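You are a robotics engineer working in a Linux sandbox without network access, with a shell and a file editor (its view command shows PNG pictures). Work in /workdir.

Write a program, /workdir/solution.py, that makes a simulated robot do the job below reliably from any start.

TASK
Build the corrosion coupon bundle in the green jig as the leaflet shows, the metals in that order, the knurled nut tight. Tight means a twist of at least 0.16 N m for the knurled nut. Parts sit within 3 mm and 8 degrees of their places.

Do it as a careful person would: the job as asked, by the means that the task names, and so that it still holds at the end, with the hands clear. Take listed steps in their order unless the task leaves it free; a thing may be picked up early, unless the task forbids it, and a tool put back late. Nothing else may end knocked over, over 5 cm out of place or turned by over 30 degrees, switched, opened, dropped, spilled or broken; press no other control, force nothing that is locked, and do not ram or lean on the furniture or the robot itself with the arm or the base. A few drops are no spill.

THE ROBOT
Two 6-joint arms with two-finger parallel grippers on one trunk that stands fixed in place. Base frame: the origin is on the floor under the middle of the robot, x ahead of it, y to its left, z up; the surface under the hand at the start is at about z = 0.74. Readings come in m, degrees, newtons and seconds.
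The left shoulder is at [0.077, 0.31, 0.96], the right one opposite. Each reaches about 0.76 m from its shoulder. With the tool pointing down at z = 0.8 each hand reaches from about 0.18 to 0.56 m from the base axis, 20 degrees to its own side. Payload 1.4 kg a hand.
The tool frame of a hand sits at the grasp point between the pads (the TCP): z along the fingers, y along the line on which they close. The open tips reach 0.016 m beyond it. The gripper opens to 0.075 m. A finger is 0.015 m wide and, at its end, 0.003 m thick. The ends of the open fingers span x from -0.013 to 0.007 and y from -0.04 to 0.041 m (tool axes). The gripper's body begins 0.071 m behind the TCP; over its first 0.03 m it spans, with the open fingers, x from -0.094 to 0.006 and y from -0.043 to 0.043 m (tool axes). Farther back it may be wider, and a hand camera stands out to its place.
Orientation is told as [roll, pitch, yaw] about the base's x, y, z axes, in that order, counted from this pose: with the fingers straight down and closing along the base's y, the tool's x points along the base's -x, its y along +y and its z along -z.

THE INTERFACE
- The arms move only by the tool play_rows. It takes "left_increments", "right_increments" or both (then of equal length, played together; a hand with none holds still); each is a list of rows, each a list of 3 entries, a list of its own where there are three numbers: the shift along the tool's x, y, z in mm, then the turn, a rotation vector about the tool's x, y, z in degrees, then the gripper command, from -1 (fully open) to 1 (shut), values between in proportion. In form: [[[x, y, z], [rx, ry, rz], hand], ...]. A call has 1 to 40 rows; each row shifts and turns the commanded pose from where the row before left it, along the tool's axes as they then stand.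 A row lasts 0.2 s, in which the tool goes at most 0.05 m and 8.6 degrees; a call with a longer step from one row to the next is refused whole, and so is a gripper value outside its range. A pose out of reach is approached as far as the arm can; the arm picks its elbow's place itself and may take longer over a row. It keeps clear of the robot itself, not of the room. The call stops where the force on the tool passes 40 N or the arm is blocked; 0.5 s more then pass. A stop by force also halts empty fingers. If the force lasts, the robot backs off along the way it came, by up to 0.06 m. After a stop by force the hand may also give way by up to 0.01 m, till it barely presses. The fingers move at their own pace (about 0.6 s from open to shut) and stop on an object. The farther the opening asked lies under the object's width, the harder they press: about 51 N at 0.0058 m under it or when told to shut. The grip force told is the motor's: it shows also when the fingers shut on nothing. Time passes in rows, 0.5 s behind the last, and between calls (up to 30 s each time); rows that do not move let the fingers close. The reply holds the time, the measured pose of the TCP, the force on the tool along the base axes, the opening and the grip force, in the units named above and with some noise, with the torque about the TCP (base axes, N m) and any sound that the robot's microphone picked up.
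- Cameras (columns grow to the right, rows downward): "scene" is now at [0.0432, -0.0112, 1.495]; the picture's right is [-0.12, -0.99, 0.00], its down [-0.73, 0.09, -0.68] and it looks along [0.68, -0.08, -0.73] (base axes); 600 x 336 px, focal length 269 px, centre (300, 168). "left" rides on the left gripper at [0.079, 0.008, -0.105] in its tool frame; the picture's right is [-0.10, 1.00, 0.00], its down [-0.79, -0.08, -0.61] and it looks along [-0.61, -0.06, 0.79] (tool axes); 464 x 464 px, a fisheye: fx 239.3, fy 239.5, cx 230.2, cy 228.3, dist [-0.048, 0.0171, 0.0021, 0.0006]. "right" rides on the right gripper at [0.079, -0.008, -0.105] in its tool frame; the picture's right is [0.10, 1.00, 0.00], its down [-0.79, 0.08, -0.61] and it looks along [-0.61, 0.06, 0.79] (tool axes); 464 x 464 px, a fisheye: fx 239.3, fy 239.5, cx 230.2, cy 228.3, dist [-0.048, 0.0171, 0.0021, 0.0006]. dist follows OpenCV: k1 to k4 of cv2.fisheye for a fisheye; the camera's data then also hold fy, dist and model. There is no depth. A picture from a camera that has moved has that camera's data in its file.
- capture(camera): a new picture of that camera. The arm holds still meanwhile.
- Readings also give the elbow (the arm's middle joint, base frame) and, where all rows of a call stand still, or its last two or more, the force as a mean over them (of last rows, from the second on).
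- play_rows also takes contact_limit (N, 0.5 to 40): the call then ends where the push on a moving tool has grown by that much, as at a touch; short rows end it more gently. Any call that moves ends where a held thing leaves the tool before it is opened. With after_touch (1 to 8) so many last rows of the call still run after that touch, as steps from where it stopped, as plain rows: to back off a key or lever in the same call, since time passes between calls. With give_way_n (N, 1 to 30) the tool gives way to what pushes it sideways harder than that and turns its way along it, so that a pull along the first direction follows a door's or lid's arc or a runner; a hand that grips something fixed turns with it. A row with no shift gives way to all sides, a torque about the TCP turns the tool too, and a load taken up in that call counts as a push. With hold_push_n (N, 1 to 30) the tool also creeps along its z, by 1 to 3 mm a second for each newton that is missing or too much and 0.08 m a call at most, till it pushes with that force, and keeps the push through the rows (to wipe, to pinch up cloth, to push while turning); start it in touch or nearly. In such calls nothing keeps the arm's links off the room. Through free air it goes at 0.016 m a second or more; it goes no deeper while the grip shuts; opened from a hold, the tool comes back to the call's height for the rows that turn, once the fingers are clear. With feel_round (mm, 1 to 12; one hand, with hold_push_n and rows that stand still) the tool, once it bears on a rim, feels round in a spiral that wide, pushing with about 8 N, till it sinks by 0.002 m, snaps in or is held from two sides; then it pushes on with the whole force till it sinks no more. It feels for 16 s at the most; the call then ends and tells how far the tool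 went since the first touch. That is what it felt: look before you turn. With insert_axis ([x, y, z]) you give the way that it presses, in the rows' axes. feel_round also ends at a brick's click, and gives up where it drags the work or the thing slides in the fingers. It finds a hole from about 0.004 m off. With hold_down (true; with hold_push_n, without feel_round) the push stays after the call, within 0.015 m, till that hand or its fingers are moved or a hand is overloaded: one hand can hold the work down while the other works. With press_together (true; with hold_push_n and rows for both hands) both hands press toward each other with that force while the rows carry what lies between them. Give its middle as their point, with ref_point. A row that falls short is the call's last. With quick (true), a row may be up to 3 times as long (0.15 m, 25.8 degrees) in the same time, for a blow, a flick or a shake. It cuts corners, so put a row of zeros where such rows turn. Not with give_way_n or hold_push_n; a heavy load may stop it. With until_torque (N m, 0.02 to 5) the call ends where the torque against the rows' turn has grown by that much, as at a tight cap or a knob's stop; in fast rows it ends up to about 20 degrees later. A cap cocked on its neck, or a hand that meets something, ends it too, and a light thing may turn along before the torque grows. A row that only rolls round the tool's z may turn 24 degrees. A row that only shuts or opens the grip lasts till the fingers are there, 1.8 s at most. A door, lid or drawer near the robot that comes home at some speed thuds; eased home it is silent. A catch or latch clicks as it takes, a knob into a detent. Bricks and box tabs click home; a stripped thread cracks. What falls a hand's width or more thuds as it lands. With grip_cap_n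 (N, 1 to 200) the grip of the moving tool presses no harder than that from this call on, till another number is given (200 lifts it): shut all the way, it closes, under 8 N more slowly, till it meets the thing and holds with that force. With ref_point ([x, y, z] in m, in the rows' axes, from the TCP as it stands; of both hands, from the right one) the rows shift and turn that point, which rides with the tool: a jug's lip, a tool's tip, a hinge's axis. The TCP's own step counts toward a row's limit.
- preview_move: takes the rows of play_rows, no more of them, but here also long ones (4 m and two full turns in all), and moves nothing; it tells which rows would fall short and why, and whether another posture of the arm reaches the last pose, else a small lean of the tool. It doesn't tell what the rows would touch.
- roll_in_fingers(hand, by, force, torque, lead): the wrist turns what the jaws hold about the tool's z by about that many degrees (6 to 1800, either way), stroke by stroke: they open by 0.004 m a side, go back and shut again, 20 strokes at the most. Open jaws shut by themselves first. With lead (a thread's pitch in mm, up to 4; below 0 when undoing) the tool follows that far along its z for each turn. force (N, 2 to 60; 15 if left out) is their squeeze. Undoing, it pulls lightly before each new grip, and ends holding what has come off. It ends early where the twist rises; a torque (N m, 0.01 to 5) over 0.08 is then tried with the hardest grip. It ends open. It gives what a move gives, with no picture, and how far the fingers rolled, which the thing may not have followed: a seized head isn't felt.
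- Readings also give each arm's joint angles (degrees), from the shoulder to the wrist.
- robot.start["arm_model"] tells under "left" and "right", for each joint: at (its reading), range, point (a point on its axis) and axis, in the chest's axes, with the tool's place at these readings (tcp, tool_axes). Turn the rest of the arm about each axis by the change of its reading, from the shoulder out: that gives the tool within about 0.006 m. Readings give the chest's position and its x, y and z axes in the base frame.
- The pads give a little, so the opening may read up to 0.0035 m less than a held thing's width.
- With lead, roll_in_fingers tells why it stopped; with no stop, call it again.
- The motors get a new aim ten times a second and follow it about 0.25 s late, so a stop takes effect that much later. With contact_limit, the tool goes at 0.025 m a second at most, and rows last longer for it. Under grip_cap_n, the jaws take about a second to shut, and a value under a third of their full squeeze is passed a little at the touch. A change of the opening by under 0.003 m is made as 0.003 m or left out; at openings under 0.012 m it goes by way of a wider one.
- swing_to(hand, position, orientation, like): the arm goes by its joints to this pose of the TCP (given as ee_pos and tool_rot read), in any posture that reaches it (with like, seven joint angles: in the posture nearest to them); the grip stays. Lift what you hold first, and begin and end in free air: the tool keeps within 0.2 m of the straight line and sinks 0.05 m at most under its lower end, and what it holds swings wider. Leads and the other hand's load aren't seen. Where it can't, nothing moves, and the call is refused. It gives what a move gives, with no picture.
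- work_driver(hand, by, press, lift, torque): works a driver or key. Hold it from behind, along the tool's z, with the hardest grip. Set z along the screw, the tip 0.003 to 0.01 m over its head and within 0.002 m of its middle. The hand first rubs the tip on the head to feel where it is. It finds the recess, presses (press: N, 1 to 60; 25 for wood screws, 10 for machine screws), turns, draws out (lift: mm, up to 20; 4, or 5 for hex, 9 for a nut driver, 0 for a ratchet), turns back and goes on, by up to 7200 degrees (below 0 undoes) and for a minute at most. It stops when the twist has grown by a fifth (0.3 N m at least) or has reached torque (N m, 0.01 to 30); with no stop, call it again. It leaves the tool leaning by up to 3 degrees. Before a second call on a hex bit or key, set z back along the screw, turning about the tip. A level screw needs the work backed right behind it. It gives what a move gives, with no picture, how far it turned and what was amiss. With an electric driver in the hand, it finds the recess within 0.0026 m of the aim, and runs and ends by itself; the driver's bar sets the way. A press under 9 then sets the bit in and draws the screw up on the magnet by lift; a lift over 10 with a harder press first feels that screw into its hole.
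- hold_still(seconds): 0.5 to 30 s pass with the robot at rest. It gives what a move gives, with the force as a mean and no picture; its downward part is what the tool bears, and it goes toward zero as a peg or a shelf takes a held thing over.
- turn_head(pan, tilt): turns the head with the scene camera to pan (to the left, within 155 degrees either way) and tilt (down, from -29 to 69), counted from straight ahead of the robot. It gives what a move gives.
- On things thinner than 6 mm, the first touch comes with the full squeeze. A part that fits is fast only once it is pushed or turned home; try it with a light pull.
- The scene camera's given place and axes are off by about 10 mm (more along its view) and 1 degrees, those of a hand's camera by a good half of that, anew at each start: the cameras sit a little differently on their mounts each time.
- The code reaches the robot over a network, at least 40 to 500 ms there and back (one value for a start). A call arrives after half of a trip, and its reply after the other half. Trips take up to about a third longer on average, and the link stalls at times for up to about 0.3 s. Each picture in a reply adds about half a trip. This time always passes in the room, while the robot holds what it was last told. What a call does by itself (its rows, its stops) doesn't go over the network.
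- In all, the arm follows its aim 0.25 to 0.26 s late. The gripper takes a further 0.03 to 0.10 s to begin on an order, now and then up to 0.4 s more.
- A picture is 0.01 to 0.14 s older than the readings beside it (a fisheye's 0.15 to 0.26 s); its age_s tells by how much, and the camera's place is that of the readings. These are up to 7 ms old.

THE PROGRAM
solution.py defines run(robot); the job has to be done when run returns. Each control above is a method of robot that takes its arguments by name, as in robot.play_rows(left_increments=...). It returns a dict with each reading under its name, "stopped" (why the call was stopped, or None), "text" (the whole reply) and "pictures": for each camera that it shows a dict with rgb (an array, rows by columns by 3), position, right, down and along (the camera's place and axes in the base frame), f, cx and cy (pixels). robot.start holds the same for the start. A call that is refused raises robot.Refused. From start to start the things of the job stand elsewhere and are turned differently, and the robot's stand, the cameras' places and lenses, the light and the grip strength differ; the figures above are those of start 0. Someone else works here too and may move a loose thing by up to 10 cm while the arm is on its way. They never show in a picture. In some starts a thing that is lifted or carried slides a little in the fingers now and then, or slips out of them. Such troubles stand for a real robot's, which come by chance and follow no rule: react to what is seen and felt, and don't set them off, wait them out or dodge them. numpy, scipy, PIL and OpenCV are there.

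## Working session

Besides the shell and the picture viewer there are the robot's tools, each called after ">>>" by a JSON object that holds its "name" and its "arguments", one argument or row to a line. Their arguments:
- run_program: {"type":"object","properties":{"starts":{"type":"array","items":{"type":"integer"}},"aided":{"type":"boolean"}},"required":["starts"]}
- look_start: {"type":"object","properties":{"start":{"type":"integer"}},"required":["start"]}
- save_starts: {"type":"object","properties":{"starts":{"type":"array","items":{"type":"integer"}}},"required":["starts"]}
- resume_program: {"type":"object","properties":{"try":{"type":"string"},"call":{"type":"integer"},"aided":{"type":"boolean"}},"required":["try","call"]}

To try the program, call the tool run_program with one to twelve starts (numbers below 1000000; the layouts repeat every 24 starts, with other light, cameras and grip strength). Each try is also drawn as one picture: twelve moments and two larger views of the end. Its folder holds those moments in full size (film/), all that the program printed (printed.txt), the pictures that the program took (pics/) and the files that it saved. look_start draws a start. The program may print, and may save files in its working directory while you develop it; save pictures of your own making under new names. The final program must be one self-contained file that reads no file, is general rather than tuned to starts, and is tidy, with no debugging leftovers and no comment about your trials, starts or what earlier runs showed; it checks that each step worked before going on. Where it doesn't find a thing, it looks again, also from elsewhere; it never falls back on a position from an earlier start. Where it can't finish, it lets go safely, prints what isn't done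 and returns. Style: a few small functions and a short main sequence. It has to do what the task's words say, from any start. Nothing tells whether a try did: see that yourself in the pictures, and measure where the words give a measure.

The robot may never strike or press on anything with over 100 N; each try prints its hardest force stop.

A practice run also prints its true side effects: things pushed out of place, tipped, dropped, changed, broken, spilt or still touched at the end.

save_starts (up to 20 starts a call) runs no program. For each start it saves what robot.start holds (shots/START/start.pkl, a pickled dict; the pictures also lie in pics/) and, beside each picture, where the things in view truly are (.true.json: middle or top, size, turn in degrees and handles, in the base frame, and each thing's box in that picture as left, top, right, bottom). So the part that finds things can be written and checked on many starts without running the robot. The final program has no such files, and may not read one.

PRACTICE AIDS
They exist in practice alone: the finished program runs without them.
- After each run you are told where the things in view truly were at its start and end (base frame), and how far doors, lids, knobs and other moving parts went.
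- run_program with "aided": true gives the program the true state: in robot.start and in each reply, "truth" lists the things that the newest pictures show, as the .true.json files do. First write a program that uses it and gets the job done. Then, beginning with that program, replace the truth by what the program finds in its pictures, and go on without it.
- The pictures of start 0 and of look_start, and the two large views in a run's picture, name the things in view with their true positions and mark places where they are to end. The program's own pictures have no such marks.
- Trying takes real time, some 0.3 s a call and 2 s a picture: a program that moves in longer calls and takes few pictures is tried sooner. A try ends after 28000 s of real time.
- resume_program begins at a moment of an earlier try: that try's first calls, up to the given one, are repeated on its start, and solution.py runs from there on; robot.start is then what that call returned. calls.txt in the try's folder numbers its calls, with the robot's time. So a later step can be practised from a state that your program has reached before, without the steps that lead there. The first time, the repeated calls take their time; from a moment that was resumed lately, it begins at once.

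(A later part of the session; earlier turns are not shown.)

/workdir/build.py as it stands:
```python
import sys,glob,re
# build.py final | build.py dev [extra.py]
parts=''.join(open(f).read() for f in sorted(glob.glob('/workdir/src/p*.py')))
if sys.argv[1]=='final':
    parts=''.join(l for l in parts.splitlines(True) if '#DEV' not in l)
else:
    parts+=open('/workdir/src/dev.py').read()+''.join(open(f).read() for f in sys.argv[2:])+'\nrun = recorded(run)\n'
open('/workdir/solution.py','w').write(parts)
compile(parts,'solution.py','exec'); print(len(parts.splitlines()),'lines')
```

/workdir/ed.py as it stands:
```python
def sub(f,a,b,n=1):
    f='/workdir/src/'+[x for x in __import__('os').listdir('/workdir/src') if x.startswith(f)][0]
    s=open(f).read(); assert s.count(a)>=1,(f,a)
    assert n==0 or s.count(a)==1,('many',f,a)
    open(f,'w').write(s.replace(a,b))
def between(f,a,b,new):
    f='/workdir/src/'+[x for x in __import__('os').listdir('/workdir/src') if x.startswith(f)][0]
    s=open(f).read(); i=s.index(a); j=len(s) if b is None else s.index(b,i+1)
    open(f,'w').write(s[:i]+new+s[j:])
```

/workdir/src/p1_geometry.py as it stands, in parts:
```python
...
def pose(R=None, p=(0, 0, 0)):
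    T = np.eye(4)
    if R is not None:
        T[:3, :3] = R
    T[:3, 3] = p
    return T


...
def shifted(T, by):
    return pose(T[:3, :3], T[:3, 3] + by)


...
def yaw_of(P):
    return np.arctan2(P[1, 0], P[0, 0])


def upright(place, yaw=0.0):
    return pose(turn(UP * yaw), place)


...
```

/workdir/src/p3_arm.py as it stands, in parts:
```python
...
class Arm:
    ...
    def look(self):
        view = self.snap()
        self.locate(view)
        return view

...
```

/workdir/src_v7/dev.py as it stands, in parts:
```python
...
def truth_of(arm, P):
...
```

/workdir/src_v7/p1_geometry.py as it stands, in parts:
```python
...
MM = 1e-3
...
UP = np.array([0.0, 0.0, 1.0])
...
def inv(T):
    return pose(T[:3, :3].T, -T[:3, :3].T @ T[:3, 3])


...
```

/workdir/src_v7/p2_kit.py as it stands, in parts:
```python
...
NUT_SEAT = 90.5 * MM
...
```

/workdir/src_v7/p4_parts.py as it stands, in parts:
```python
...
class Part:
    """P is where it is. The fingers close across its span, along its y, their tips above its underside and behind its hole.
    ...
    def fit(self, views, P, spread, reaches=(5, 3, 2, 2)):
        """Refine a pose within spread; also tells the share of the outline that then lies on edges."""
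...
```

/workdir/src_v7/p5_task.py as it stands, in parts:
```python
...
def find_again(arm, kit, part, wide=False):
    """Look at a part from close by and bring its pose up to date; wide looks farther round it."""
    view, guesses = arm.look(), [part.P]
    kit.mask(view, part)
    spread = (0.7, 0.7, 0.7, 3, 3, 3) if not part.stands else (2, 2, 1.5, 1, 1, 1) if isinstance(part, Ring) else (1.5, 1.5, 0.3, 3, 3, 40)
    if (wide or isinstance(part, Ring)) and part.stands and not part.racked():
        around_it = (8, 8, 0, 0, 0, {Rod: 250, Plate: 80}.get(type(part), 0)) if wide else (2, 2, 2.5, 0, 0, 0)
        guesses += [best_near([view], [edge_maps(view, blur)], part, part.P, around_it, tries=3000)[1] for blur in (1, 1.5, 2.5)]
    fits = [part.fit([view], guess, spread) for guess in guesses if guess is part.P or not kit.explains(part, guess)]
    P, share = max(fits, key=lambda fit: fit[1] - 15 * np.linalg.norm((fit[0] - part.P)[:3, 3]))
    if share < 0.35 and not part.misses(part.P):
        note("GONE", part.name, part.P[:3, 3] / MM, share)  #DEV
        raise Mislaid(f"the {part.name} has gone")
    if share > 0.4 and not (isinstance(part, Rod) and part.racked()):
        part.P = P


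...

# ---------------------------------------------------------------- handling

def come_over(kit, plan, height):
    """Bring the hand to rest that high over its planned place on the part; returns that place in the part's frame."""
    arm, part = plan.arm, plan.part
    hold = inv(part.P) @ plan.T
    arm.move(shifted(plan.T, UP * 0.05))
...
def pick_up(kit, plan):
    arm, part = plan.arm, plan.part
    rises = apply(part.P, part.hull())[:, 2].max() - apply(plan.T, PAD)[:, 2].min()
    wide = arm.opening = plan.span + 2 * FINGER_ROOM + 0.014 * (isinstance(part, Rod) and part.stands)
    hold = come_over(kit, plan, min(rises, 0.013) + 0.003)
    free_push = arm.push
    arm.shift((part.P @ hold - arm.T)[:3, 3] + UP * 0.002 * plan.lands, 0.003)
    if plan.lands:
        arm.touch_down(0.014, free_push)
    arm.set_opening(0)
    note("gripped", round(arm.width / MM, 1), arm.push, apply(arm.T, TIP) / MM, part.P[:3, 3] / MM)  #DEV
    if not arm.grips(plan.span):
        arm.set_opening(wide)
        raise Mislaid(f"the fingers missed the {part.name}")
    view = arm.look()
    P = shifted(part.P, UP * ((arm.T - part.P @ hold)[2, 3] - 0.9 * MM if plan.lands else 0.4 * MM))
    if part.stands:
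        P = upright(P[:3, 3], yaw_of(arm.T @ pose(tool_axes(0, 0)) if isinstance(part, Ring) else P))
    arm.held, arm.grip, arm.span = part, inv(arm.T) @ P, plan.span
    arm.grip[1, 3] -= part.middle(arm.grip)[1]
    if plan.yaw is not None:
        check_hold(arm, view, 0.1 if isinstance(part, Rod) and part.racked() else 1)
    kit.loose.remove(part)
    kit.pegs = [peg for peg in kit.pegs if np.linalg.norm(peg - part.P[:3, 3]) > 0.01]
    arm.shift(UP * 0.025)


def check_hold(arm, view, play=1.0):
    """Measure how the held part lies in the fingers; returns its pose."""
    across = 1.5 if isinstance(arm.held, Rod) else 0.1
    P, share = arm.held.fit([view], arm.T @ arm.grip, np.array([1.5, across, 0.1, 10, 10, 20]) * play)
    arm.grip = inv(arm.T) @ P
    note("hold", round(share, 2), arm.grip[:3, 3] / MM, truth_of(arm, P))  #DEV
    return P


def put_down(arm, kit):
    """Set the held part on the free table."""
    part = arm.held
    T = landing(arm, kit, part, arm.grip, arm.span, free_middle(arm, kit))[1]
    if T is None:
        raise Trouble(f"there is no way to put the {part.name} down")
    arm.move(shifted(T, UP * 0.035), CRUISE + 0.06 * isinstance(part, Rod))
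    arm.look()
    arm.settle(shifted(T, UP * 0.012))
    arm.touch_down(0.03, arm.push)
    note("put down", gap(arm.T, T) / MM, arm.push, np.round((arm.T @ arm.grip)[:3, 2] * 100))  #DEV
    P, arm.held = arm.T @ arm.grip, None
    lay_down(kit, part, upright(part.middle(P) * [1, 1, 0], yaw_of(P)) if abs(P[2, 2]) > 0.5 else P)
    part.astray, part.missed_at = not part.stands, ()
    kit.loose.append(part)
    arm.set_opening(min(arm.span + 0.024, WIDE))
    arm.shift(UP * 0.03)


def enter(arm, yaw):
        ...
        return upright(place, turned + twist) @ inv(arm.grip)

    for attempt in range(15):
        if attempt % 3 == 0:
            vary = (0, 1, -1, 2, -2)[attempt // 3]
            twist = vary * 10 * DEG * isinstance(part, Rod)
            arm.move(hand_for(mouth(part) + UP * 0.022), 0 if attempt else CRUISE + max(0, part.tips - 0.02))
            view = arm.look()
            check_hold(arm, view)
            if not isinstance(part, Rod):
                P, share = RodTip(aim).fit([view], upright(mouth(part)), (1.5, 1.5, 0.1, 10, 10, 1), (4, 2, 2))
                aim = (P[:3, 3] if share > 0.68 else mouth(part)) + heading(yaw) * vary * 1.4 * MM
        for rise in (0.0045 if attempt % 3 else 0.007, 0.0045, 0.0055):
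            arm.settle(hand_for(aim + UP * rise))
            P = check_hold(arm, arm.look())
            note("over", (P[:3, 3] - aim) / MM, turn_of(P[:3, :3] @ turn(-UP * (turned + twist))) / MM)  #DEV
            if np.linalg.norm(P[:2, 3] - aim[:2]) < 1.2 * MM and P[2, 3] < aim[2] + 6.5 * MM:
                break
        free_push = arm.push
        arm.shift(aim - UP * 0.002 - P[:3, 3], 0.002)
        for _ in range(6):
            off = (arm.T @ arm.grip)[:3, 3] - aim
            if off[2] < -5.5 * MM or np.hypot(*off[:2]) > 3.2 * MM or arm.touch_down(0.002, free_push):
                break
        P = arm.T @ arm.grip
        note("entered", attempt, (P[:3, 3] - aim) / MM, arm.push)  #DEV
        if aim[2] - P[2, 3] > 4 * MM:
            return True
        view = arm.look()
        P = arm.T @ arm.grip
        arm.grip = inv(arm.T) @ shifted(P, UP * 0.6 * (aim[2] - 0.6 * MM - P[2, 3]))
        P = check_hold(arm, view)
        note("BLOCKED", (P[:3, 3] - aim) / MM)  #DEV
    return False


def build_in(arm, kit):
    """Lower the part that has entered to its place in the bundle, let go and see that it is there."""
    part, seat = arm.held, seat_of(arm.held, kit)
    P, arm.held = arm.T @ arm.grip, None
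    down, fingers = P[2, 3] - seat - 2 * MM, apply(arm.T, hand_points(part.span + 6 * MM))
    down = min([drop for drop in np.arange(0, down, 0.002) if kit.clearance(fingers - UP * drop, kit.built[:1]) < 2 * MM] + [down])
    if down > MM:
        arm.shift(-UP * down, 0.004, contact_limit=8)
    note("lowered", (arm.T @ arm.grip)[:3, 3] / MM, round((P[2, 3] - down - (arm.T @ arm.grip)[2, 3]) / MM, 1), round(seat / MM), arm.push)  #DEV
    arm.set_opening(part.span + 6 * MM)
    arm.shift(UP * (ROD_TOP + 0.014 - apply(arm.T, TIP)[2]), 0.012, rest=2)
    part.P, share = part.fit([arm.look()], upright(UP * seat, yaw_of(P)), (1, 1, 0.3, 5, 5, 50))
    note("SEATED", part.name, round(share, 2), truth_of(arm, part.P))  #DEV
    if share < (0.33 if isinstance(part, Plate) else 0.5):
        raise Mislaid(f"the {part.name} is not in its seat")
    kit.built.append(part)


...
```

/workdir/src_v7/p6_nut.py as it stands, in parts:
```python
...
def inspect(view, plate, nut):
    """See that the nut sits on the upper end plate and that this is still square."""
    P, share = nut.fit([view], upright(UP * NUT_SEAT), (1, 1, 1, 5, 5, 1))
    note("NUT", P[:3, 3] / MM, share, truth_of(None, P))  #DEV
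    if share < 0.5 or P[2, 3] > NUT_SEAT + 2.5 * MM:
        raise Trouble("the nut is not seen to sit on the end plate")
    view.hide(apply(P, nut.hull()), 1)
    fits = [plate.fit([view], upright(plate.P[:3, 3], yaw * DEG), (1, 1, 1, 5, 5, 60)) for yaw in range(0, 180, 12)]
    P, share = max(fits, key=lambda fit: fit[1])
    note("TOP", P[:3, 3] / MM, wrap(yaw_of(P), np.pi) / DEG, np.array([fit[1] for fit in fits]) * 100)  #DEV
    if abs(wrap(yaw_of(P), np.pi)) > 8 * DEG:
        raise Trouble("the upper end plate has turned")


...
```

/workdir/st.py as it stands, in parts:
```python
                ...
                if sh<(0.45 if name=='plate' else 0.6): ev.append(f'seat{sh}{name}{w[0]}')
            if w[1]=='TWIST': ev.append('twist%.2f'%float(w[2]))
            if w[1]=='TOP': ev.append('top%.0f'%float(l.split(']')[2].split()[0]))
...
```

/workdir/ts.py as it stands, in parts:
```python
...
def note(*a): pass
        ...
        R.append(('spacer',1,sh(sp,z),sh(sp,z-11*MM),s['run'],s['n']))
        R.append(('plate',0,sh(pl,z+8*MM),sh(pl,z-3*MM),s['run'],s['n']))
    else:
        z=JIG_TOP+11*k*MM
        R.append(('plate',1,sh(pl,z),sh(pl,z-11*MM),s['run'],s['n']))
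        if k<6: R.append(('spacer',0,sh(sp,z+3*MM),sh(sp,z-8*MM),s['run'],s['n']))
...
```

```bash
cd /workdir && sed -e "s/sh(pl,z+8\*MM),sh(pl,z-3\*MM)/sh(pl,z+8*MM),sh(sp,z,(1,1,.3,5,5,1))/; s/sh(pl,z),sh(pl,z-11\*MM)/sh(pl,z),sh(sp,z-8*MM,(1,1,.3,5,5,1)) if k else 0/" ts.py > ts2.py && cat >> ts2.py <<'E'
print(sorted([(round(r[2]-r[3],2),round(r[2],2),r[4],r[5]) for r in R if r[:2]==('plate',1)])[:6])
E
OMP_NUM_THREADS=1 python ts2.py | grep -v "^odd\|^nut\|^spacer"; awk -F'[][]' '$2>=455 && $2<=480' runs/030_start109/notes.txt | grep -v " fit \| locate " | cut -c1-170
```

```text
plate 1 343 share [0.39 0.52 0.56 0.68 0.86 0.91 0.94] lower [0.   0.   0.   0.26 0.42 0.5  0.56] diff [-0.01  0.09  0.21  0.43  0.77  0.86  0.91]
plate 0 298 share [0.17 0.17 0.21 0.33 0.47 0.5  0.52] lower [0.56 0.58 0.63 0.74 0.83 0.88 0.94] diff [-0.64 -0.59 -0.55 -0.4  -0.26 -0.21 -0.14]
[(np.float64(-0.01), np.float64(0.39), '018_start2', 185), (np.float64(0.01), np.float64(0.49), '025_start75', 228), (np.float64(0.05), np.float64(0.54), '022_start51', 596), (np.float64(0.09), np.float64(0.61), '018_start16', 136), (np.float64(0.1), np.float64(0.54), '030_start117', 186), (np.float64(0.1), np.float64(0.6), '022_start49', 207)]
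[456] hold 0.63 [ 1.8 -0.  15.9] true-est iron  [-0.7  0.3  0.5] tilt 2
[456] over [-1.2 -2.4  2. ] [-10.   -4.7  -2.7]
[458] hold 0.66 [ 1.8 -0.  15.9] true-est iron  [-0.8 -0.1  0.4] tilt 3
[458] over [-2.1 -2.   0.1] [-3.  -4.7 -0.5]
[460] hold 0.66 [ 1.8 -0.  15.9] true-est iron  [-0.7  0.2  0.7] tilt 3
[460] over [-2.2 -0.3  6.8] [  4.7 -13.5  -0. ]
[461] entered 0 [-1.9 -0.8 -0.2] 7.4
[462] hold 0.61 [ 1.7 -0.  16.1] true-est iron  [-1.3 -0.5  1. ] tilt 3
[462] BLOCKED [-2.6 -0.6 -0.5]
[464] hold 0.63 [ 1.7 -0.  16.1] true-est iron  [-0.3 -0.2  1. ] tilt 3
[464] over [-5.6 -1.9  7.5] [  4.1 -14.   -1.4]
[466] hold 0.65 [ 1.6  0.  16.1] true-est iron  [0.1 0.3 0.6] tilt 4
[466] over [-8.  -3.4  1.9] [-1.9  2.4 -3.4]
[468] hold 0.62 [ 1.6  0.  16.1] true-est iron  [-0.6  0.1  0.1] tilt 4
[468] over [-8.3 -3.2  6.4] [ 0.8 -0.5 -3.2]
[470] entered 1 [-6.6 -2.3 -5.4] -0.9
[471] BROKEN OFF stopped in row 7 (right hand): the force on the tool changed by as much as was asked; the commanded pose now lies on the row's line, as far along as the 
[471] lowered [-2.5 -1.7 89.1] -23.1 64 -0.9
[474] SEATED iron coupon 0.68 true-est iron  [-1.2 -0.4  0.5] tilt 0
[474] CHECKPOINT 1049
[474] PLAN spacer [ 85.8 386.2  -0.1] left 43 lean/yaw/end [ 33.   0. -45.] 14 True
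[479] hover [ 1.2  4.8 -1.8 11.8  4.6 10. ]
```

```bash
cd /workdir && python - <<'E'
from ed import *
between('p5','def check_hold(','def put_down(','''def check_hold(arm, view, play=1.0, slides=()):
    """Measure how the held part lies in the fingers, where it may also have slid down by these millimetres; returns its pose."""
    part, P = arm.held, arm.T @ arm.grip
    across, tilt = (1.5, 10) if isinstance(part, Rod) else (0.1, 3)
    fits = [part.fit([view], P, np.array([1.5, across, 0.1, tilt, tilt, 20]) * play)]
    fits += [part.fit([view], shifted(P, -UP * slide * MM), (0.4, across / 3, 1.5, tilt, tilt, 20)) for slide in slides]
    P, arm.sure = max(fits, key=lambda fit: fit[1] + 0.08 * (fit is fits[0]))
    arm.grip = inv(arm.T) @ P
    note("hold", round(arm.sure, 2), arm.grip[:3, 3] / MM, truth_of(arm, P), "" if P is fits[0][0] else "SLID")  #DEV
    return P


''')
sub('p5','''            check_hold(arm, view)
            if not isinstance(part, Rod):
''','''            if check_hold(arm, view, slides=(3, 6, 9))[1] < 0.5 and isinstance(part, Nut):
                return False
            if not isinstance(part, Rod):
''')
sub('p5','''P, arm.sure = max(fits''','''P, share = max(fits''')
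sub('p5','''round(arm.sure, 2), arm.grip[:3, 3] / MM, truth_of(arm, P), "" if P is fits[0][0] else "SLID")  #DEV
    return P
''','''round(share, 2), arm.grip[:3, 3] / MM, truth_of(arm, P), "" if P is fits[0][0] else "SLID")  #DEV
    return P, share
''')
sub('p5','''where it may also have slid down by these millimetres; returns its pose."""''','''where it may have slid down by these millimetres; as Part.fit."""''')
sub('p5','''P = check_hold(arm, arm.look())''','''P = check_hold(arm, arm.look())[0]''')
between('p5','''        P = arm.T @ arm.grip
        note("entered"''','def build_in','''        off = (arm.T @ arm.grip)[:3, 3] - aim
        note("entered", attempt, off / MM, arm.push)  #DEV
        if np.hypot(*off[:2]) < 4 * MM:
            if off[2] < -3.5 * MM:
                return True
            view = arm.look()
            P = arm.T @ arm.grip
            arm.grip = inv(arm.T) @ shifted(P, UP * 0.6 * (aim[2] - 0.6 * MM - P[2, 3]))
            check_hold(arm, view)
        note("BLOCKED", ((arm.T @ arm.grip)[:3, 3] - aim) / MM)  #DEV
    return False


''')
sub('p5','''    part.P, share = part.fit([arm.look()], upright(UP * seat, yaw_of(P)), (1, 1, 0.3, 5, 5, 50))
    note("SEATED", part.name, round(share, 2), truth_of(arm, part.P))  #DEV
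    if share < (0.33 if isinstance(part, Plate) else 0.5):
''','''    view, least = arm.look(), 0.33 if isinstance(part, Plate) else 0.5
    if isinstance(part, Plate) and isinstance(kit.built[-1], Spacer):
        least = max(least, kit.built[-1].fit([view], kit.built[-1].P, (1, 1, 0.3, 5, 5, 1))[1] - 0.08)
    part.P, share = part.fit([view], upright(UP * seat, yaw_of(P)), (1, 1, 0.3, 5, 5, 50))
    note("SEATED", part.name, round(share, 2), truth_of(arm, part.P), round(least, 2))  #DEV
    if share < least:
''')
sub('p5','''let go and see that it is there."""''','''let go and see that it is there: a plate hides its spacer."""''')
sub('p6','P[2, 3] > NUT_SEAT + 2.5 * MM','abs(P[2, 3] - NUT_SEAT) > 2.5 * MM')
E
grep -h "^\[[0-9]*\] NUT" runs/031*/notes.txt | cut -c1-120; sed -i "s/^            if w\[1\]=='TWIST'/            if l.endswith('SLID'): ev.append('SLID'+w[0])\n&/" st.py; python build.py dev
```

```text
[690] NUT [ 0.2  0.4 90.5] 0.7424242424242424 true-est knurl [-0.2 -0.4  0. ] tilt 0
[642] NUT [-0.2 -1.  90.1] 0.9242424242424242 true-est knurl [0.2 1.  0.4] tilt 0
[566] NUT [ 0.2 -0.2 89.6] 0.9242424242424242 true-est knurl [-0.2  0.2  0.9] tilt 0
[637] NUT [ 0.   0.  90.4] 0.8787878787878788 true-est knurl [-0.  -0.   0.1] tilt 0
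[661] NUT [-0.1 -0.1 90.1] 0.9242424242424242 true-est knurl [0.1 0.1 0.4] tilt 0
[629] NUT [ 0.1  0.1 90. ] 0.8636363636363636 true-est knurl [-0.1 -0.1  0.5] tilt 0
[709] NUT [ 0.2 -0.8 90.4] 0.8636363636363636 true-est knurl [-0.2  0.8  0.1] tilt 0
[872] NUT [-0.6  0.3 90.4] 0.8333333333333334 true-est knurl [ 0.6 -0.3  0.1] tilt 0
[685] NUT [ 0.5 -0.9 90.4] 0.8787878787878788 true-est knurl [-0.5  0.9  0.1] tilt 0
[633] NUT [ 1.5 -1.  89.7] 0.8484848484848485 true-est knurl [-1.5  1.   0.8] tilt 0
[587] NUT [-0.5 -0.2 90.8] 0.8939393939393939 true-est knurl [ 0.5  0.1 -0.3] tilt 0
1864 lines
```

```bash
cd /workdir && python - <<'E'
from ed import *
sub('p5','def check_hold(arm, view, play=1.0, slides=()):','def check_hold(arm, view, slides=(), play=1.0):')
sub('p5','check_hold(arm, view, 0.1 if','check_hold(arm, view, play=0.1 if')
sub('p5','check_hold(arm, view, slides=(3, 6, 9))','check_hold(arm, view, SLIDES)')
sub('p5','check_hold(arm, arm.look())[0]','check_hold(arm, arm.look(), SLIDES)[0]')
sub('p5','''# ---------------------------------------------------------------- handling

''','''# ---------------------------------------------------------------- handling

SLIDES = (3, 6, 9)


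''')
E
python build.py dev
```

```text
1867 lines
```

>>> {"name": "run_program", "arguments": {
  "starts": [123,143,147,148,146,152,153,156,157,158,159,160],
  "aided": true
}}

```text
start 123: the program ran to its end; ended at 1104 s after 555 calls; force stops 0; side effects: none; picture: runs/032_start123/film.png
truly, at the start (base frame, m): tie rod middle [0.511, -0.075, 0.79], turned -90.0 degrees; end plate middle [0.511, -0.135, 0.766], turned 0.0 degrees; copper coupon middle [0.511, 0.285, 0.766], turned 0.0 degrees; spacer middle [0.463, 0.112, 0.744], turned -14.0 degrees; lead coupon middle [0.511, 0.169, 0.766], turned 0.0 degrees; spacer middle [0.365, -0.243, 0.744], turned -146.0 degrees; brass coupon middle [0.511, 0.401, 0.766], turned 0.0 degrees; spacer middle [0.415, 0.022, 0.744], turned 67.0 degrees; iron coupon middle [0.511, 0.227, 0.766], turned 0.0 degrees; spacer middle [0.363, 0.063, 0.744], turned 147.0 degrees; aluminium coupon middle [0.511, 0.343, 0.766], turned 0.0 degrees; spacer middle [0.39, 0.235, 0.744], turned 154.0 degrees; end plate middle [0.511, -0.193, 0.766], turned 0.0 degrees; knurled nut middle [0.3, -0.19, 0.746], turned -98.0 degrees
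truly, at the end (base frame, m): end plate middle [0.505, 0.05, 0.762], turned -88.0 degrees; copper coupon middle [0.505, 0.05, 0.773], turned 91.0 degrees; lead coupon middle [0.505, 0.05, 0.784], turned 92.0 degrees; brass coupon middle [0.505, 0.05, 0.795], turned -88.0 degrees; iron coupon middle [0.505, 0.05, 0.806], turned 92.0 degrees; aluminium coupon middle [0.505, 0.05, 0.817], turned -88.0 degrees; end plate middle [0.505, 0.05, 0.828], turned -88.0 degrees; knurled nut middle [0.505, 0.05, 0.837], turned -63.0 degrees
The bundle is built and the nut is tight.
calls 556 real s 2874 cpu 139

start 143: the program ran to its end; ended at 1537 s after 765 calls; force stops 0; side effects: none; picture: runs/032_start143/film.png
truly, at the start (base frame, m): tie rod middle [0.511, -0.275, 0.79], turned -90.0 degrees; end plate middle [0.511, -0.335, 0.766], turned 0.0 degrees; spacer middle [0.433, -0.423, 0.744], turned 92.0 degrees; copper coupon middle [0.511, 0.085, 0.766], turned 0.0 degrees; lead coupon middle [0.511, -0.031, 0.766], turned 0.0 degrees; brass coupon middle [0.511, 0.201, 0.766], turned 0.0 degrees; iron coupon middle [0.511, 0.027, 0.766], turned 0.0 degrees; spacer middle [0.337, -0.067, 0.744], turned 178.0 degrees; aluminium coupon middle [0.511, 0.143, 0.766], turned 0.0 degrees; end plate middle [0.511, -0.393, 0.766], turned 0.0 degrees; knurled nut middle [0.44, -0.577, 0.746], turned 20.0 degrees
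truly, at the end (base frame, m): end plate middle [0.505, -0.15, 0.762], turned 90.0 degrees; copper coupon middle [0.505, -0.15, 0.773], turned 90.0 degrees; spacer middle [0.505, -0.15, 0.8], turned 8.0 degrees; lead coupon middle [0.505, -0.15, 0.784], turned -89.0 degrees; spacer middle [0.505, -0.15, 0.789], turned 33.0 degrees; brass coupon middle [0.505, -0.15, 0.795], turned 91.0 degrees; spacer middle [0.505, -0.15, 0.823], turned -99.0 degrees; iron coupon middle [0.505, -0.15, 0.806], turned -88.0 degrees; aluminium coupon middle [0.505, -0.15, 0.817], turned 92.0 degrees; spacer middle [0.505, -0.15, 0.811], turned -156.0 degrees; end plate middle [0.505, -0.15, 0.828], turned 92.0 degrees; knurled nut middle [0.505, -0.15, 0.837], turned -48.0 degrees
The bundle is built and the nut is tight.
calls 766 real s 2864 cpu 261

start 147: the program ran to its end; ended at 1138 s after 547 calls; force stops 0; side effects: none; picture: runs/032_start147/film.png
truly, at the start (base frame, m): tie rod middle [0.511, -0.075, 0.79], turned -90.0 degrees; end plate middle [0.511, -0.135, 0.766], turned 0.0 degrees; copper coupon middle [0.511, 0.285, 0.766], turned 0.0 degrees; spacer middle [0.463, 0.112, 0.744], turned -14.0 degrees; lead coupon middle [0.511, 0.169, 0.766], turned 0.0 degrees; spacer middle [0.365, -0.243, 0.744], turned -146.0 degrees; brass coupon middle [0.511, 0.401, 0.766], turned 0.0 degrees; spacer middle [0.415, 0.022, 0.744], turned 67.0 degrees; iron coupon middle [0.511, 0.227, 0.766], turned 0.0 degrees; spacer middle [0.363, 0.063, 0.744], turned 147.0 degrees; aluminium coupon middle [0.511, 0.343, 0.766], turned 0.0 degrees; spacer middle [0.39, 0.235, 0.744], turned 154.0 degrees; end plate middle [0.511, -0.193, 0.766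], turned 0.0 degrees; knurled nut middle [0.3, -0.19, 0.746], turned -98.0 degrees
truly, at the end (base frame, m): end plate middle [0.504, 0.05, 0.762], turned -90.0 degrees; copper coupon middle [0.505, 0.05, 0.773], turned 92.0 degrees; lead coupon middle [0.505, 0.05, 0.784], turned 92.0 degrees; brass coupon middle [0.505, 0.05, 0.795], turned -88.0 degrees; iron coupon middle [0.505, 0.05, 0.806], turned 92.0 degrees; aluminium coupon middle [0.505, 0.05, 0.817], turned -88.0 degrees; end plate middle [0.504, 0.05, 0.828], turned -88.0 degrees; knurled nut middle [0.505, 0.05, 0.837], turned -63.0 degrees
The bundle is built and the nut is tight.
calls 548 real s 2452 cpu 145

start 148: the program ran to its end; ended at 1183 s after 548 calls; force stops 0; side effects: none; picture: runs/032_start148/film.png
truly, at the start (base frame, m): tie rod middle [0.511, -0.075, 0.79], turned -90.0 degrees; end plate middle [0.511, -0.135, 0.766], turned 0.0 degrees; copper coupon middle [0.511, 0.285, 0.766], turned 0.0 degrees; spacer middle [0.428, 0.1, 0.744], turned -83.0 degrees; lead coupon middle [0.511, 0.169, 0.766], turned 0.0 degrees; spacer middle [0.413, -0.262, 0.744], turned 125.0 degrees; brass coupon middle [0.511, 0.401, 0.766], turned 0.0 degrees; iron coupon middle [0.511, 0.227, 0.766], turned 0.0 degrees; spacer middle [0.425, 0.329, 0.744], turned -1.0 degrees; aluminium coupon middle [0.511, 0.343, 0.766], turned 0.0 degrees; end plate middle [0.511, -0.193, 0.766], turned 0.0 degrees; knurled nut middle [0.572, -0.011, 0.746], turned -122.0 degrees
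truly, at the end (base frame, m): end plate middle [0.505, 0.05, 0.762], turned -90.0 degrees; copper coupon middle [0.505, 0.05, 0.773], turned 91.0 degrees; lead coupon middle [0.505, 0.05, 0.784], turned 91.0 degrees; brass coupon middle [0.505, 0.05, 0.795], turned -89.0 degrees; iron coupon middle [0.505, 0.05, 0.806], turned 92.0 degrees; aluminium coupon middle [0.505, 0.05, 0.817], turned -88.0 degrees; end plate middle [0.505, 0.05, 0.828], turned -89.0 degrees; knurled nut middle [0.505, 0.05, 0.837], turned -133.0 degrees
The bundle is built and the nut is tight.
calls 549 real s 2621 cpu 146

start 146: the program ran to its end; ended at 1118 s after 578 calls; force stops 0; side effects: none; picture: runs/032_start146/film.png
truly, at the start (base frame, m): tie rod middle [0.511, -0.125, 0.79], turned -90.0 degrees; end plate middle [0.511, -0.185, 0.766], turned 0.0 degrees; copper coupon middle [0.511, 0.235, 0.766], turned 0.0 degrees; spacer middle [0.565, -0.346, 0.744], turned 141.0 degrees; lead coupon middle [0.511, 0.119, 0.766], turned 0.0 degrees; brass coupon middle [0.511, 0.351, 0.766], turned 0.0 degrees; spacer middle [0.341, 0.343, 0.744], turned 20.0 degrees; iron coupon middle [0.511, 0.177, 0.766], turned 0.0 degrees; spacer middle [0.351, 0.106, 0.744], turned -114.0 degrees; aluminium coupon middle [0.511, 0.293, 0.766], turned 0.0 degrees; spacer middle [0.518, 0.469, 0.744], turned -106.0 degrees; end plate middle [0.511, -0.243, 0.766], turned 0.0 degrees; knurled nut middle [0.378, -0.162, 0.746], turned 164.0 degrees
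truly, at the end (base frame, m): end plate middle [0.505, 0.0, 0.762], turned -90.0 degrees; copper coupon middle [0.505, 0.0, 0.773], turned 90.0 degrees; lead coupon middle [0.505, 0.0, 0.784], turned 91.0 degrees; brass coupon middle [0.505, 0.0, 0.795], turned -89.0 degrees; iron coupon middle [0.505, 0.0, 0.806], turned 91.0 degrees; aluminium coupon middle [0.505, 0.0, 0.817], turned -88.0 degrees; end plate middle [0.505, 0.0, 0.828], turned -88.0 degrees; knurled nut middle [0.505, 0.0, 0.837], turned -162.0 degrees
The bundle is built and the nut is tight.
calls 579 real s 2791 cpu 143

start 152: the program ran to its end; ended at 1370 s after 623 calls; force stops 0; side effects: none; picture: runs/032_start152/film.png
truly, at the start (base frame, m): tie rod middle [0.511, -0.275, 0.79], turned -90.0 degrees; end plate middle [0.511, -0.335, 0.766], turned 0.0 degrees; spacer middle [0.438, -0.217, 0.744], turned 75.0 degrees; copper coupon middle [0.511, 0.085, 0.766], turned 0.0 degrees; spacer middle [0.398, -0.221, 0.744], turned 120.0 degrees; lead coupon middle [0.511, -0.031, 0.766], turned 0.0 degrees; brass coupon middle [0.511, 0.201, 0.766], turned 0.0 degrees; spacer middle [0.53, -0.226, 0.744], turned 100.0 degrees; iron coupon middle [0.511, 0.027, 0.766], turned 0.0 degrees; aluminium coupon middle [0.511, 0.143, 0.766], turned 0.0 degrees; end plate middle [0.511, -0.393, 0.766], turned 0.0 degrees; knurled nut middle [0.47, -0.595, 0.746], turned -3.0 degrees
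truly, at the end (base frame, m): tie rod middle [0.505, -0.15, 0.795], turned -94.0 degrees; end plate middle [0.505, -0.15, 0.762], turned 92.0 degrees; copper coupon middle [0.505, -0.15, 0.773], turned 91.0 degrees; lead coupon middle [0.505, -0.15, 0.784], turned -87.0 degrees; spacer middle [0.505, -0.15, 0.811], turned -75.0 degrees; brass coupon middle [0.505, -0.15, 0.795], turned 93.0 degrees; spacer middle [0.505, -0.15, 0.8], turned 14.0 degrees; iron coupon middle [0.504, -0.15, 0.806], turned -87.0 degrees; aluminium coupon middle [0.505, -0.15, 0.817], turned 93.0 degrees; end plate middle [0.505, -0.15, 0.828], turned 91.0 degrees; knurled nut middle [0.505, -0.15, 0.837], turned 43.0 degrees
The bundle is built and the nut is tight.
calls 624 real s 2684 cpu 205

start 153: the program ran to its end; ended at 1594 s after 687 calls; force stops 0; side effects: none; picture: runs/032_start153/film.png
truly, at the start (base frame, m): tie rod middle [0.511, -0.225, 0.79], turned -90.0 degrees; end plate middle [0.511, -0.285, 0.766], turned 0.0 degrees; copper coupon middle [0.511, 0.135, 0.766], turned 0.0 degrees; lead coupon middle [0.511, 0.019, 0.766], turned 0.0 degrees; brass coupon middle [0.511, 0.251, 0.766], turned 0.0 degrees; spacer middle [0.429, 0.307, 0.744], turned 153.0 degrees; iron coupon middle [0.511, 0.077, 0.766], turned 0.0 degrees; aluminium coupon middle [0.511, 0.193, 0.766], turned 0.0 degrees; spacer middle [0.497, 0.345, 0.744], turned 108.0 degrees; end plate middle [0.511, -0.343, 0.766], turned 0.0 degrees; knurled nut middle [0.324, -0.216, 0.746], turned 101.0 degrees
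truly, at the end (base frame, m): end plate middle [0.505, -0.1, 0.762], turned 91.0 degrees; copper coupon middle [0.505, -0.1, 0.773], turned 92.0 degrees; lead coupon middle [0.505, -0.1, 0.784], turned -88.0 degrees; brass coupon middle [0.505, -0.1, 0.795], turned 91.0 degrees; iron coupon middle [0.505, -0.1, 0.806], turned -89.0 degrees; aluminium coupon middle [0.505, -0.1, 0.817], turned 91.0 degrees; end plate middle [0.505, -0.1, 0.828], turned 89.0 degrees; knurled nut middle [0.505, -0.1, 0.837], turned 103.0 degrees
The bundle is built and the nut is tight.
calls 688 real s 3176 cpu 278

start 156: the program ran to its end; ended at 1285 s after 621 calls; force stops 0; side effects: none; picture: runs/032_start156/film.png
truly, at the start (base frame, m): tie rod middle [0.511, -0.225, 0.79], turned -90.0 degrees; end plate middle [0.511, -0.285, 0.766], turned 0.0 degrees; copper coupon middle [0.511, 0.135, 0.766], turned 0.0 degrees; lead coupon middle [0.511, 0.019, 0.766], turned 0.0 degrees; brass coupon middle [0.511, 0.251, 0.766], turned 0.0 degrees; spacer middle [0.398, 0.142, 0.744], turned 108.0 degrees; iron coupon middle [0.511, 0.077, 0.766], turned 0.0 degrees; aluminium coupon middle [0.511, 0.193, 0.766], turned 0.0 degrees; spacer middle [0.381, 0.223, 0.744], turned 17.0 degrees; end plate middle [0.511, -0.343, 0.766], turned 0.0 degrees; knurled nut middle [0.406, -0.088, 0.746], turned 104.0 degrees
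truly, at the end (base frame, m): tie rod middle [0.505, -0.1, 0.795], turned -94.0 degrees; end plate middle [0.505, -0.1, 0.762], turned -89.0 degrees; copper coupon middle [0.505, -0.1, 0.773], turned 91.0 degrees; lead coupon middle [0.505, -0.1, 0.784], turned 91.0 degrees; brass coupon middle [0.505, -0.1, 0.795], turned 91.0 degrees; iron coupon middle [0.505, -0.1, 0.806], turned 91.0 degrees; spacer middle [0.505, -0.1, 0.823], turned 129.0 degrees; aluminium coupon middle [0.505, -0.1, 0.817], turned 91.0 degrees; end plate middle [0.505, -0.1, 0.828], turned 90.0 degrees; knurled nut middle [0.505, -0.1, 0.837], turned 96.0 degrees
The bundle is built and the nut is tight.
calls 622 real s 2635 cpu 211

start 157: the program ran to its end; ended at 2130 s after 903 calls; force stops 0; side effects: none; picture: runs/032_start157/film.png
truly, at the start (base frame, m): tie rod middle [0.511, -0.225, 0.79], turned -90.0 degrees; end plate middle [0.511, -0.285, 0.766], turned 0.0 degrees; copper coupon middle [0.511, 0.135, 0.766], turned 0.0 degrees; lead coupon middle [0.511, 0.019, 0.766], turned 0.0 degrees; spacer middle [0.444, -0.156, 0.744], turned 104.0 degrees; brass coupon middle [0.511, 0.251, 0.766], turned 0.0 degrees; spacer middle [0.316, 0.19, 0.744], turned -173.0 degrees; iron coupon middle [0.511, 0.077, 0.766], turned 0.0 degrees; spacer middle [0.421, 0.267, 0.744], turned 157.0 degrees; aluminium coupon middle [0.511, 0.193, 0.766], turned 0.0 degrees; end plate middle [0.511, -0.343, 0.766], turned 0.0 degrees; knurled nut middle [0.779, -0.332, 0.746], turned -2.0 degrees
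truly, at the end (base frame, m): end plate middle [0.505, -0.1, 0.762], turned -91.0 degrees; copper coupon middle [0.505, -0.1, 0.773], turned 90.0 degrees; lead coupon middle [0.505, -0.1, 0.784], turned 91.0 degrees; brass coupon middle [0.505, -0.1, 0.795], turned 90.0 degrees; iron coupon middle [0.505, -0.1, 0.806], turned -90.0 degrees; aluminium coupon middle [0.505, -0.1, 0.817], turned 90.0 degrees; end plate middle [0.506, -0.1, 0.828], turned 90.0 degrees; knurled nut middle [0.505, -0.1, 0.837], turned 29.0 degrees
The bundle is built and the nut is tight.
calls 904 real s 3545 cpu 438

start 158: the program ran to its end; ended at 1938 s after 867 calls; force stops 0; side effects: none; picture: runs/032_start158/film.png
truly, at the start (base frame, m): tie rod middle [0.511, -0.225, 0.79], turned -90.0 degrees; end plate middle [0.511, -0.285, 0.766], turned 0.0 degrees; spacer middle [0.385, -0.356, 0.744], turned 38.0 degrees; copper coupon middle [0.511, 0.135, 0.766], turned 0.0 degrees; lead coupon middle [0.511, 0.019, 0.766], turned 0.0 degrees; brass coupon middle [0.511, 0.251, 0.766], turned 0.0 degrees; iron coupon middle [0.511, 0.077, 0.766], turned 0.0 degrees; spacer middle [0.398, 0.121, 0.744], turned 55.0 degrees; aluminium coupon middle [0.511, 0.193, 0.766], turned 0.0 degrees; end plate middle [0.511, -0.343, 0.766], turned 0.0 degrees; knurled nut middle [0.636, -0.244, 0.746], turned -78.0 degrees
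truly, at the end (base frame, m): end plate middle [0.505, -0.1, 0.762], turned 91.0 degrees; copper coupon middle [0.505, -0.1, 0.773], turned 91.0 degrees; spacer middle [0.505, -0.1, 0.823], turned 177.0 degrees; lead coupon middle [0.505, -0.1, 0.784], turned -89.0 degrees; brass coupon middle [0.505, -0.1, 0.795], turned 91.0 degrees; iron coupon middle [0.505, -0.1, 0.806], turned 92.0 degrees; aluminium coupon middle [0.505, -0.1, 0.817], turned 91.0 degrees; end plate middle [0.505, -0.1, 0.828], turned 92.0 degrees; knurled nut middle [0.505, -0.1, 0.837], turned -59.0 degrees
The bundle is built and the nut is tight.
calls 868 real s 3392 cpu 456

start 159: the program ran to its end; ended at 1306 s after 640 calls; force stops 0; side effects: none; picture: runs/032_start159/film.png
truly, at the start (base frame, m): tie rod middle [0.511, -0.225, 0.79], turned -90.0 degrees; end plate middle [0.511, -0.285, 0.766], turned 0.0 degrees; spacer middle [0.38, -0.37, 0.744], turned -9.0 degrees; copper coupon middle [0.511, 0.135, 0.766], turned 0.0 degrees; lead coupon middle [0.511, 0.019, 0.766], turned 0.0 degrees; spacer middle [0.451, -0.472, 0.744], turned 148.0 degrees; brass coupon middle [0.511, 0.251, 0.766], turned 0.0 degrees; iron coupon middle [0.511, 0.077, 0.766], turned 0.0 degrees; spacer middle [0.464, 0.319, 0.744], turned 158.0 degrees; aluminium coupon middle [0.511, 0.193, 0.766], turned 0.0 degrees; end plate middle [0.511, -0.343, 0.766], turned 0.0 degrees; knurled nut middle [0.422, -0.156, 0.746], turned 98.0 degrees
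truly, at the end (base frame, m): tie rod middle [0.505, -0.1, 0.795], turned -92.0 degrees; end plate middle [0.504, -0.1, 0.762], turned -89.0 degrees; copper coupon middle [0.505, -0.1, 0.773], turned 90.0 degrees; lead coupon middle [0.505, -0.1, 0.784], turned 90.0 degrees; brass coupon middle [0.505, -0.1, 0.795], turned 90.0 degrees; iron coupon middle [0.505, -0.1, 0.806], turned 90.0 degrees; spacer middle [0.505, -0.1, 0.823], turned 114.0 degrees; aluminium coupon middle [0.505, -0.1, 0.817], turned 92.0 degrees; end plate middle [0.504, -0.1, 0.828], turned 93.0 degrees; knurled nut middle [0.505, -0.1, 0.837], turned 89.0 degrees
The bundle is built and the nut is tight.
calls 641 real s 2643 cpu 190

start 160: the program ran to its end; ended at 1219 s after 610 calls; force stops 0; side effects: none; picture: runs/032_start160/film.png
truly, at the start (base frame, m): tie rod middle [0.511, -0.125, 0.79], turned -90.0 degrees; end plate middle [0.511, -0.185, 0.766], turned 0.0 degrees; spacer middle [0.462, -0.318, 0.744], turned 4.0 degrees; copper coupon middle [0.511, 0.235, 0.766], turned 0.0 degrees; spacer middle [0.548, -0.376, 0.744], turned -88.0 degrees; lead coupon middle [0.511, 0.119, 0.766], turned 0.0 degrees; spacer middle [0.508, -0.439, 0.744], turned 11.0 degrees; brass coupon middle [0.511, 0.351, 0.766], turned 0.0 degrees; iron coupon middle [0.511, 0.177, 0.766], turned 0.0 degrees; spacer middle [0.431, 0.047, 0.744], turned -123.0 degrees; aluminium coupon middle [0.511, 0.293, 0.766], turned 0.0 degrees; end plate middle [0.511, -0.243, 0.766], turned 0.0 degrees
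truly, at the end (base frame, m): end plate middle [0.505, 0.001, 0.762], turned -88.0 degrees; copper coupon middle [0.505, 0.0, 0.773], turned 92.0 degrees; lead coupon middle [0.505, 0.0, 0.784], turned 92.0 degrees; brass coupon middle [0.505, 0.0, 0.795], turned -88.0 degrees; iron coupon middle [0.505, 0.0, 0.806], turned 92.0 degrees; aluminium coupon middle [0.505, 0.0, 0.817], turned -88.0 degrees; end plate middle [0.505, 0.0, 0.828], turned -89.0 degrees; knurled nut middle [0.505, 0.0, 0.837], turned 172.0 degrees
The bundle is built and the nut is tight.
calls 611 real s 3402 cpu 150
```

```bash
cd /workdir && cp -r src src_v8 && python st.py 32
```

```text
032_start123 strokes 20 k0 29 SLID[216] twist0.30 top2
032_start143 strokes 19 k0 25 FERRY:copp[121] FERRY:bras[255] FERRY:spac[347] FERRY:alum[395] FERRY:spac[460] LOST:knur[538] FOUND:knur[570] FERRY:knur[570] FERRY:knur[588] FERRY:knur[607] twist0.27 top0
032_start146 strokes 22 k0 43 seat0.56spacer[315] SLID[356] seat0.58spacer[372] twist0.27 top2
032_start147 strokes 19 k0 21 GONE:knur[378] FOUND:knur[409] twist0.27 top3
032_start148 strokes 20 k0 24 FERRY:spac[339] twist0.26 top1
032_start152 strokes 20 k0 23 FERRY:copp[113] FERRY:bras[226] FERRY:spac[319] SLID[352] FERRY:alum[364] FERRY:spac[410] twist0.28 top0
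032_start153 strokes 20 k0 24 FERRY:copp[110] FOUND:lead[222] FERRY:bras[264] FERRY:spac[306] FERRY:spac[373] FERRY:alum[422] FERRY:spac[468] twist0.28 top-1
032_start156 strokes 20 k0 23 FERRY:copp[117] FERRY:lead[187] FERRY:bras[255] FERRY:iron[317] FERRY:alum[386] twist0.26 top0
032_start157 strokes 19 k0 21 FERRY:copp[112] SLID[165] FERRY:lead[176] FERRY:bras[247] FERRY:alum[367] LOST:spac[422] FOUND:spac[453] FERRY:spac[453] FOUND:spac[515] FERRY:spac[515] GONE:spac[520] FOUND:spac[551] FERRY:spac[551] FOUND:spac[595] FERRY:spac[595] FOUND:spac[642] DRAW:spac[642] GONE:spac[646] FOUND:spac[678] DRAW:knur[733] FERRY:knur[752] twist0.30 top0
032_start158 strokes 20 k0 23 FERRY:copp[110] FERRY:lead[181] LOST:lead[191] FOUND:lead[222] FERRY:lead[222] GONE:lead[227] FOUND:lead[258] FERRY:lead[258] FOUND:lead[302] FERRY:lead[302] FOUND:lead[341] FERRY:lead[341] FERRY:bras[420] FERRY:iron[485] FERRY:spac[532] FERRY:alum[582] platex3[643] FERRY:spac[646] twist0.28 top6
032_start159 strokes 20 k0 24 platex3[109] FERRY:copp[136] FERRY:lead[202] FERRY:bras[274] FERRY:iron[333] FERRY:alum[404] twist0.30 top3
032_start160 strokes 21 k0 62 SLID[54] seat0.59spacer[267] FERRY:knur[385] twist0.29 top1
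tie [(0, 12)]
plate [(0, 77), (1, 3), (2, 2), (3, 2)]
spacer [(0, 68), (1, 4)]
knurled [(0, 11), (1, 1)]
```

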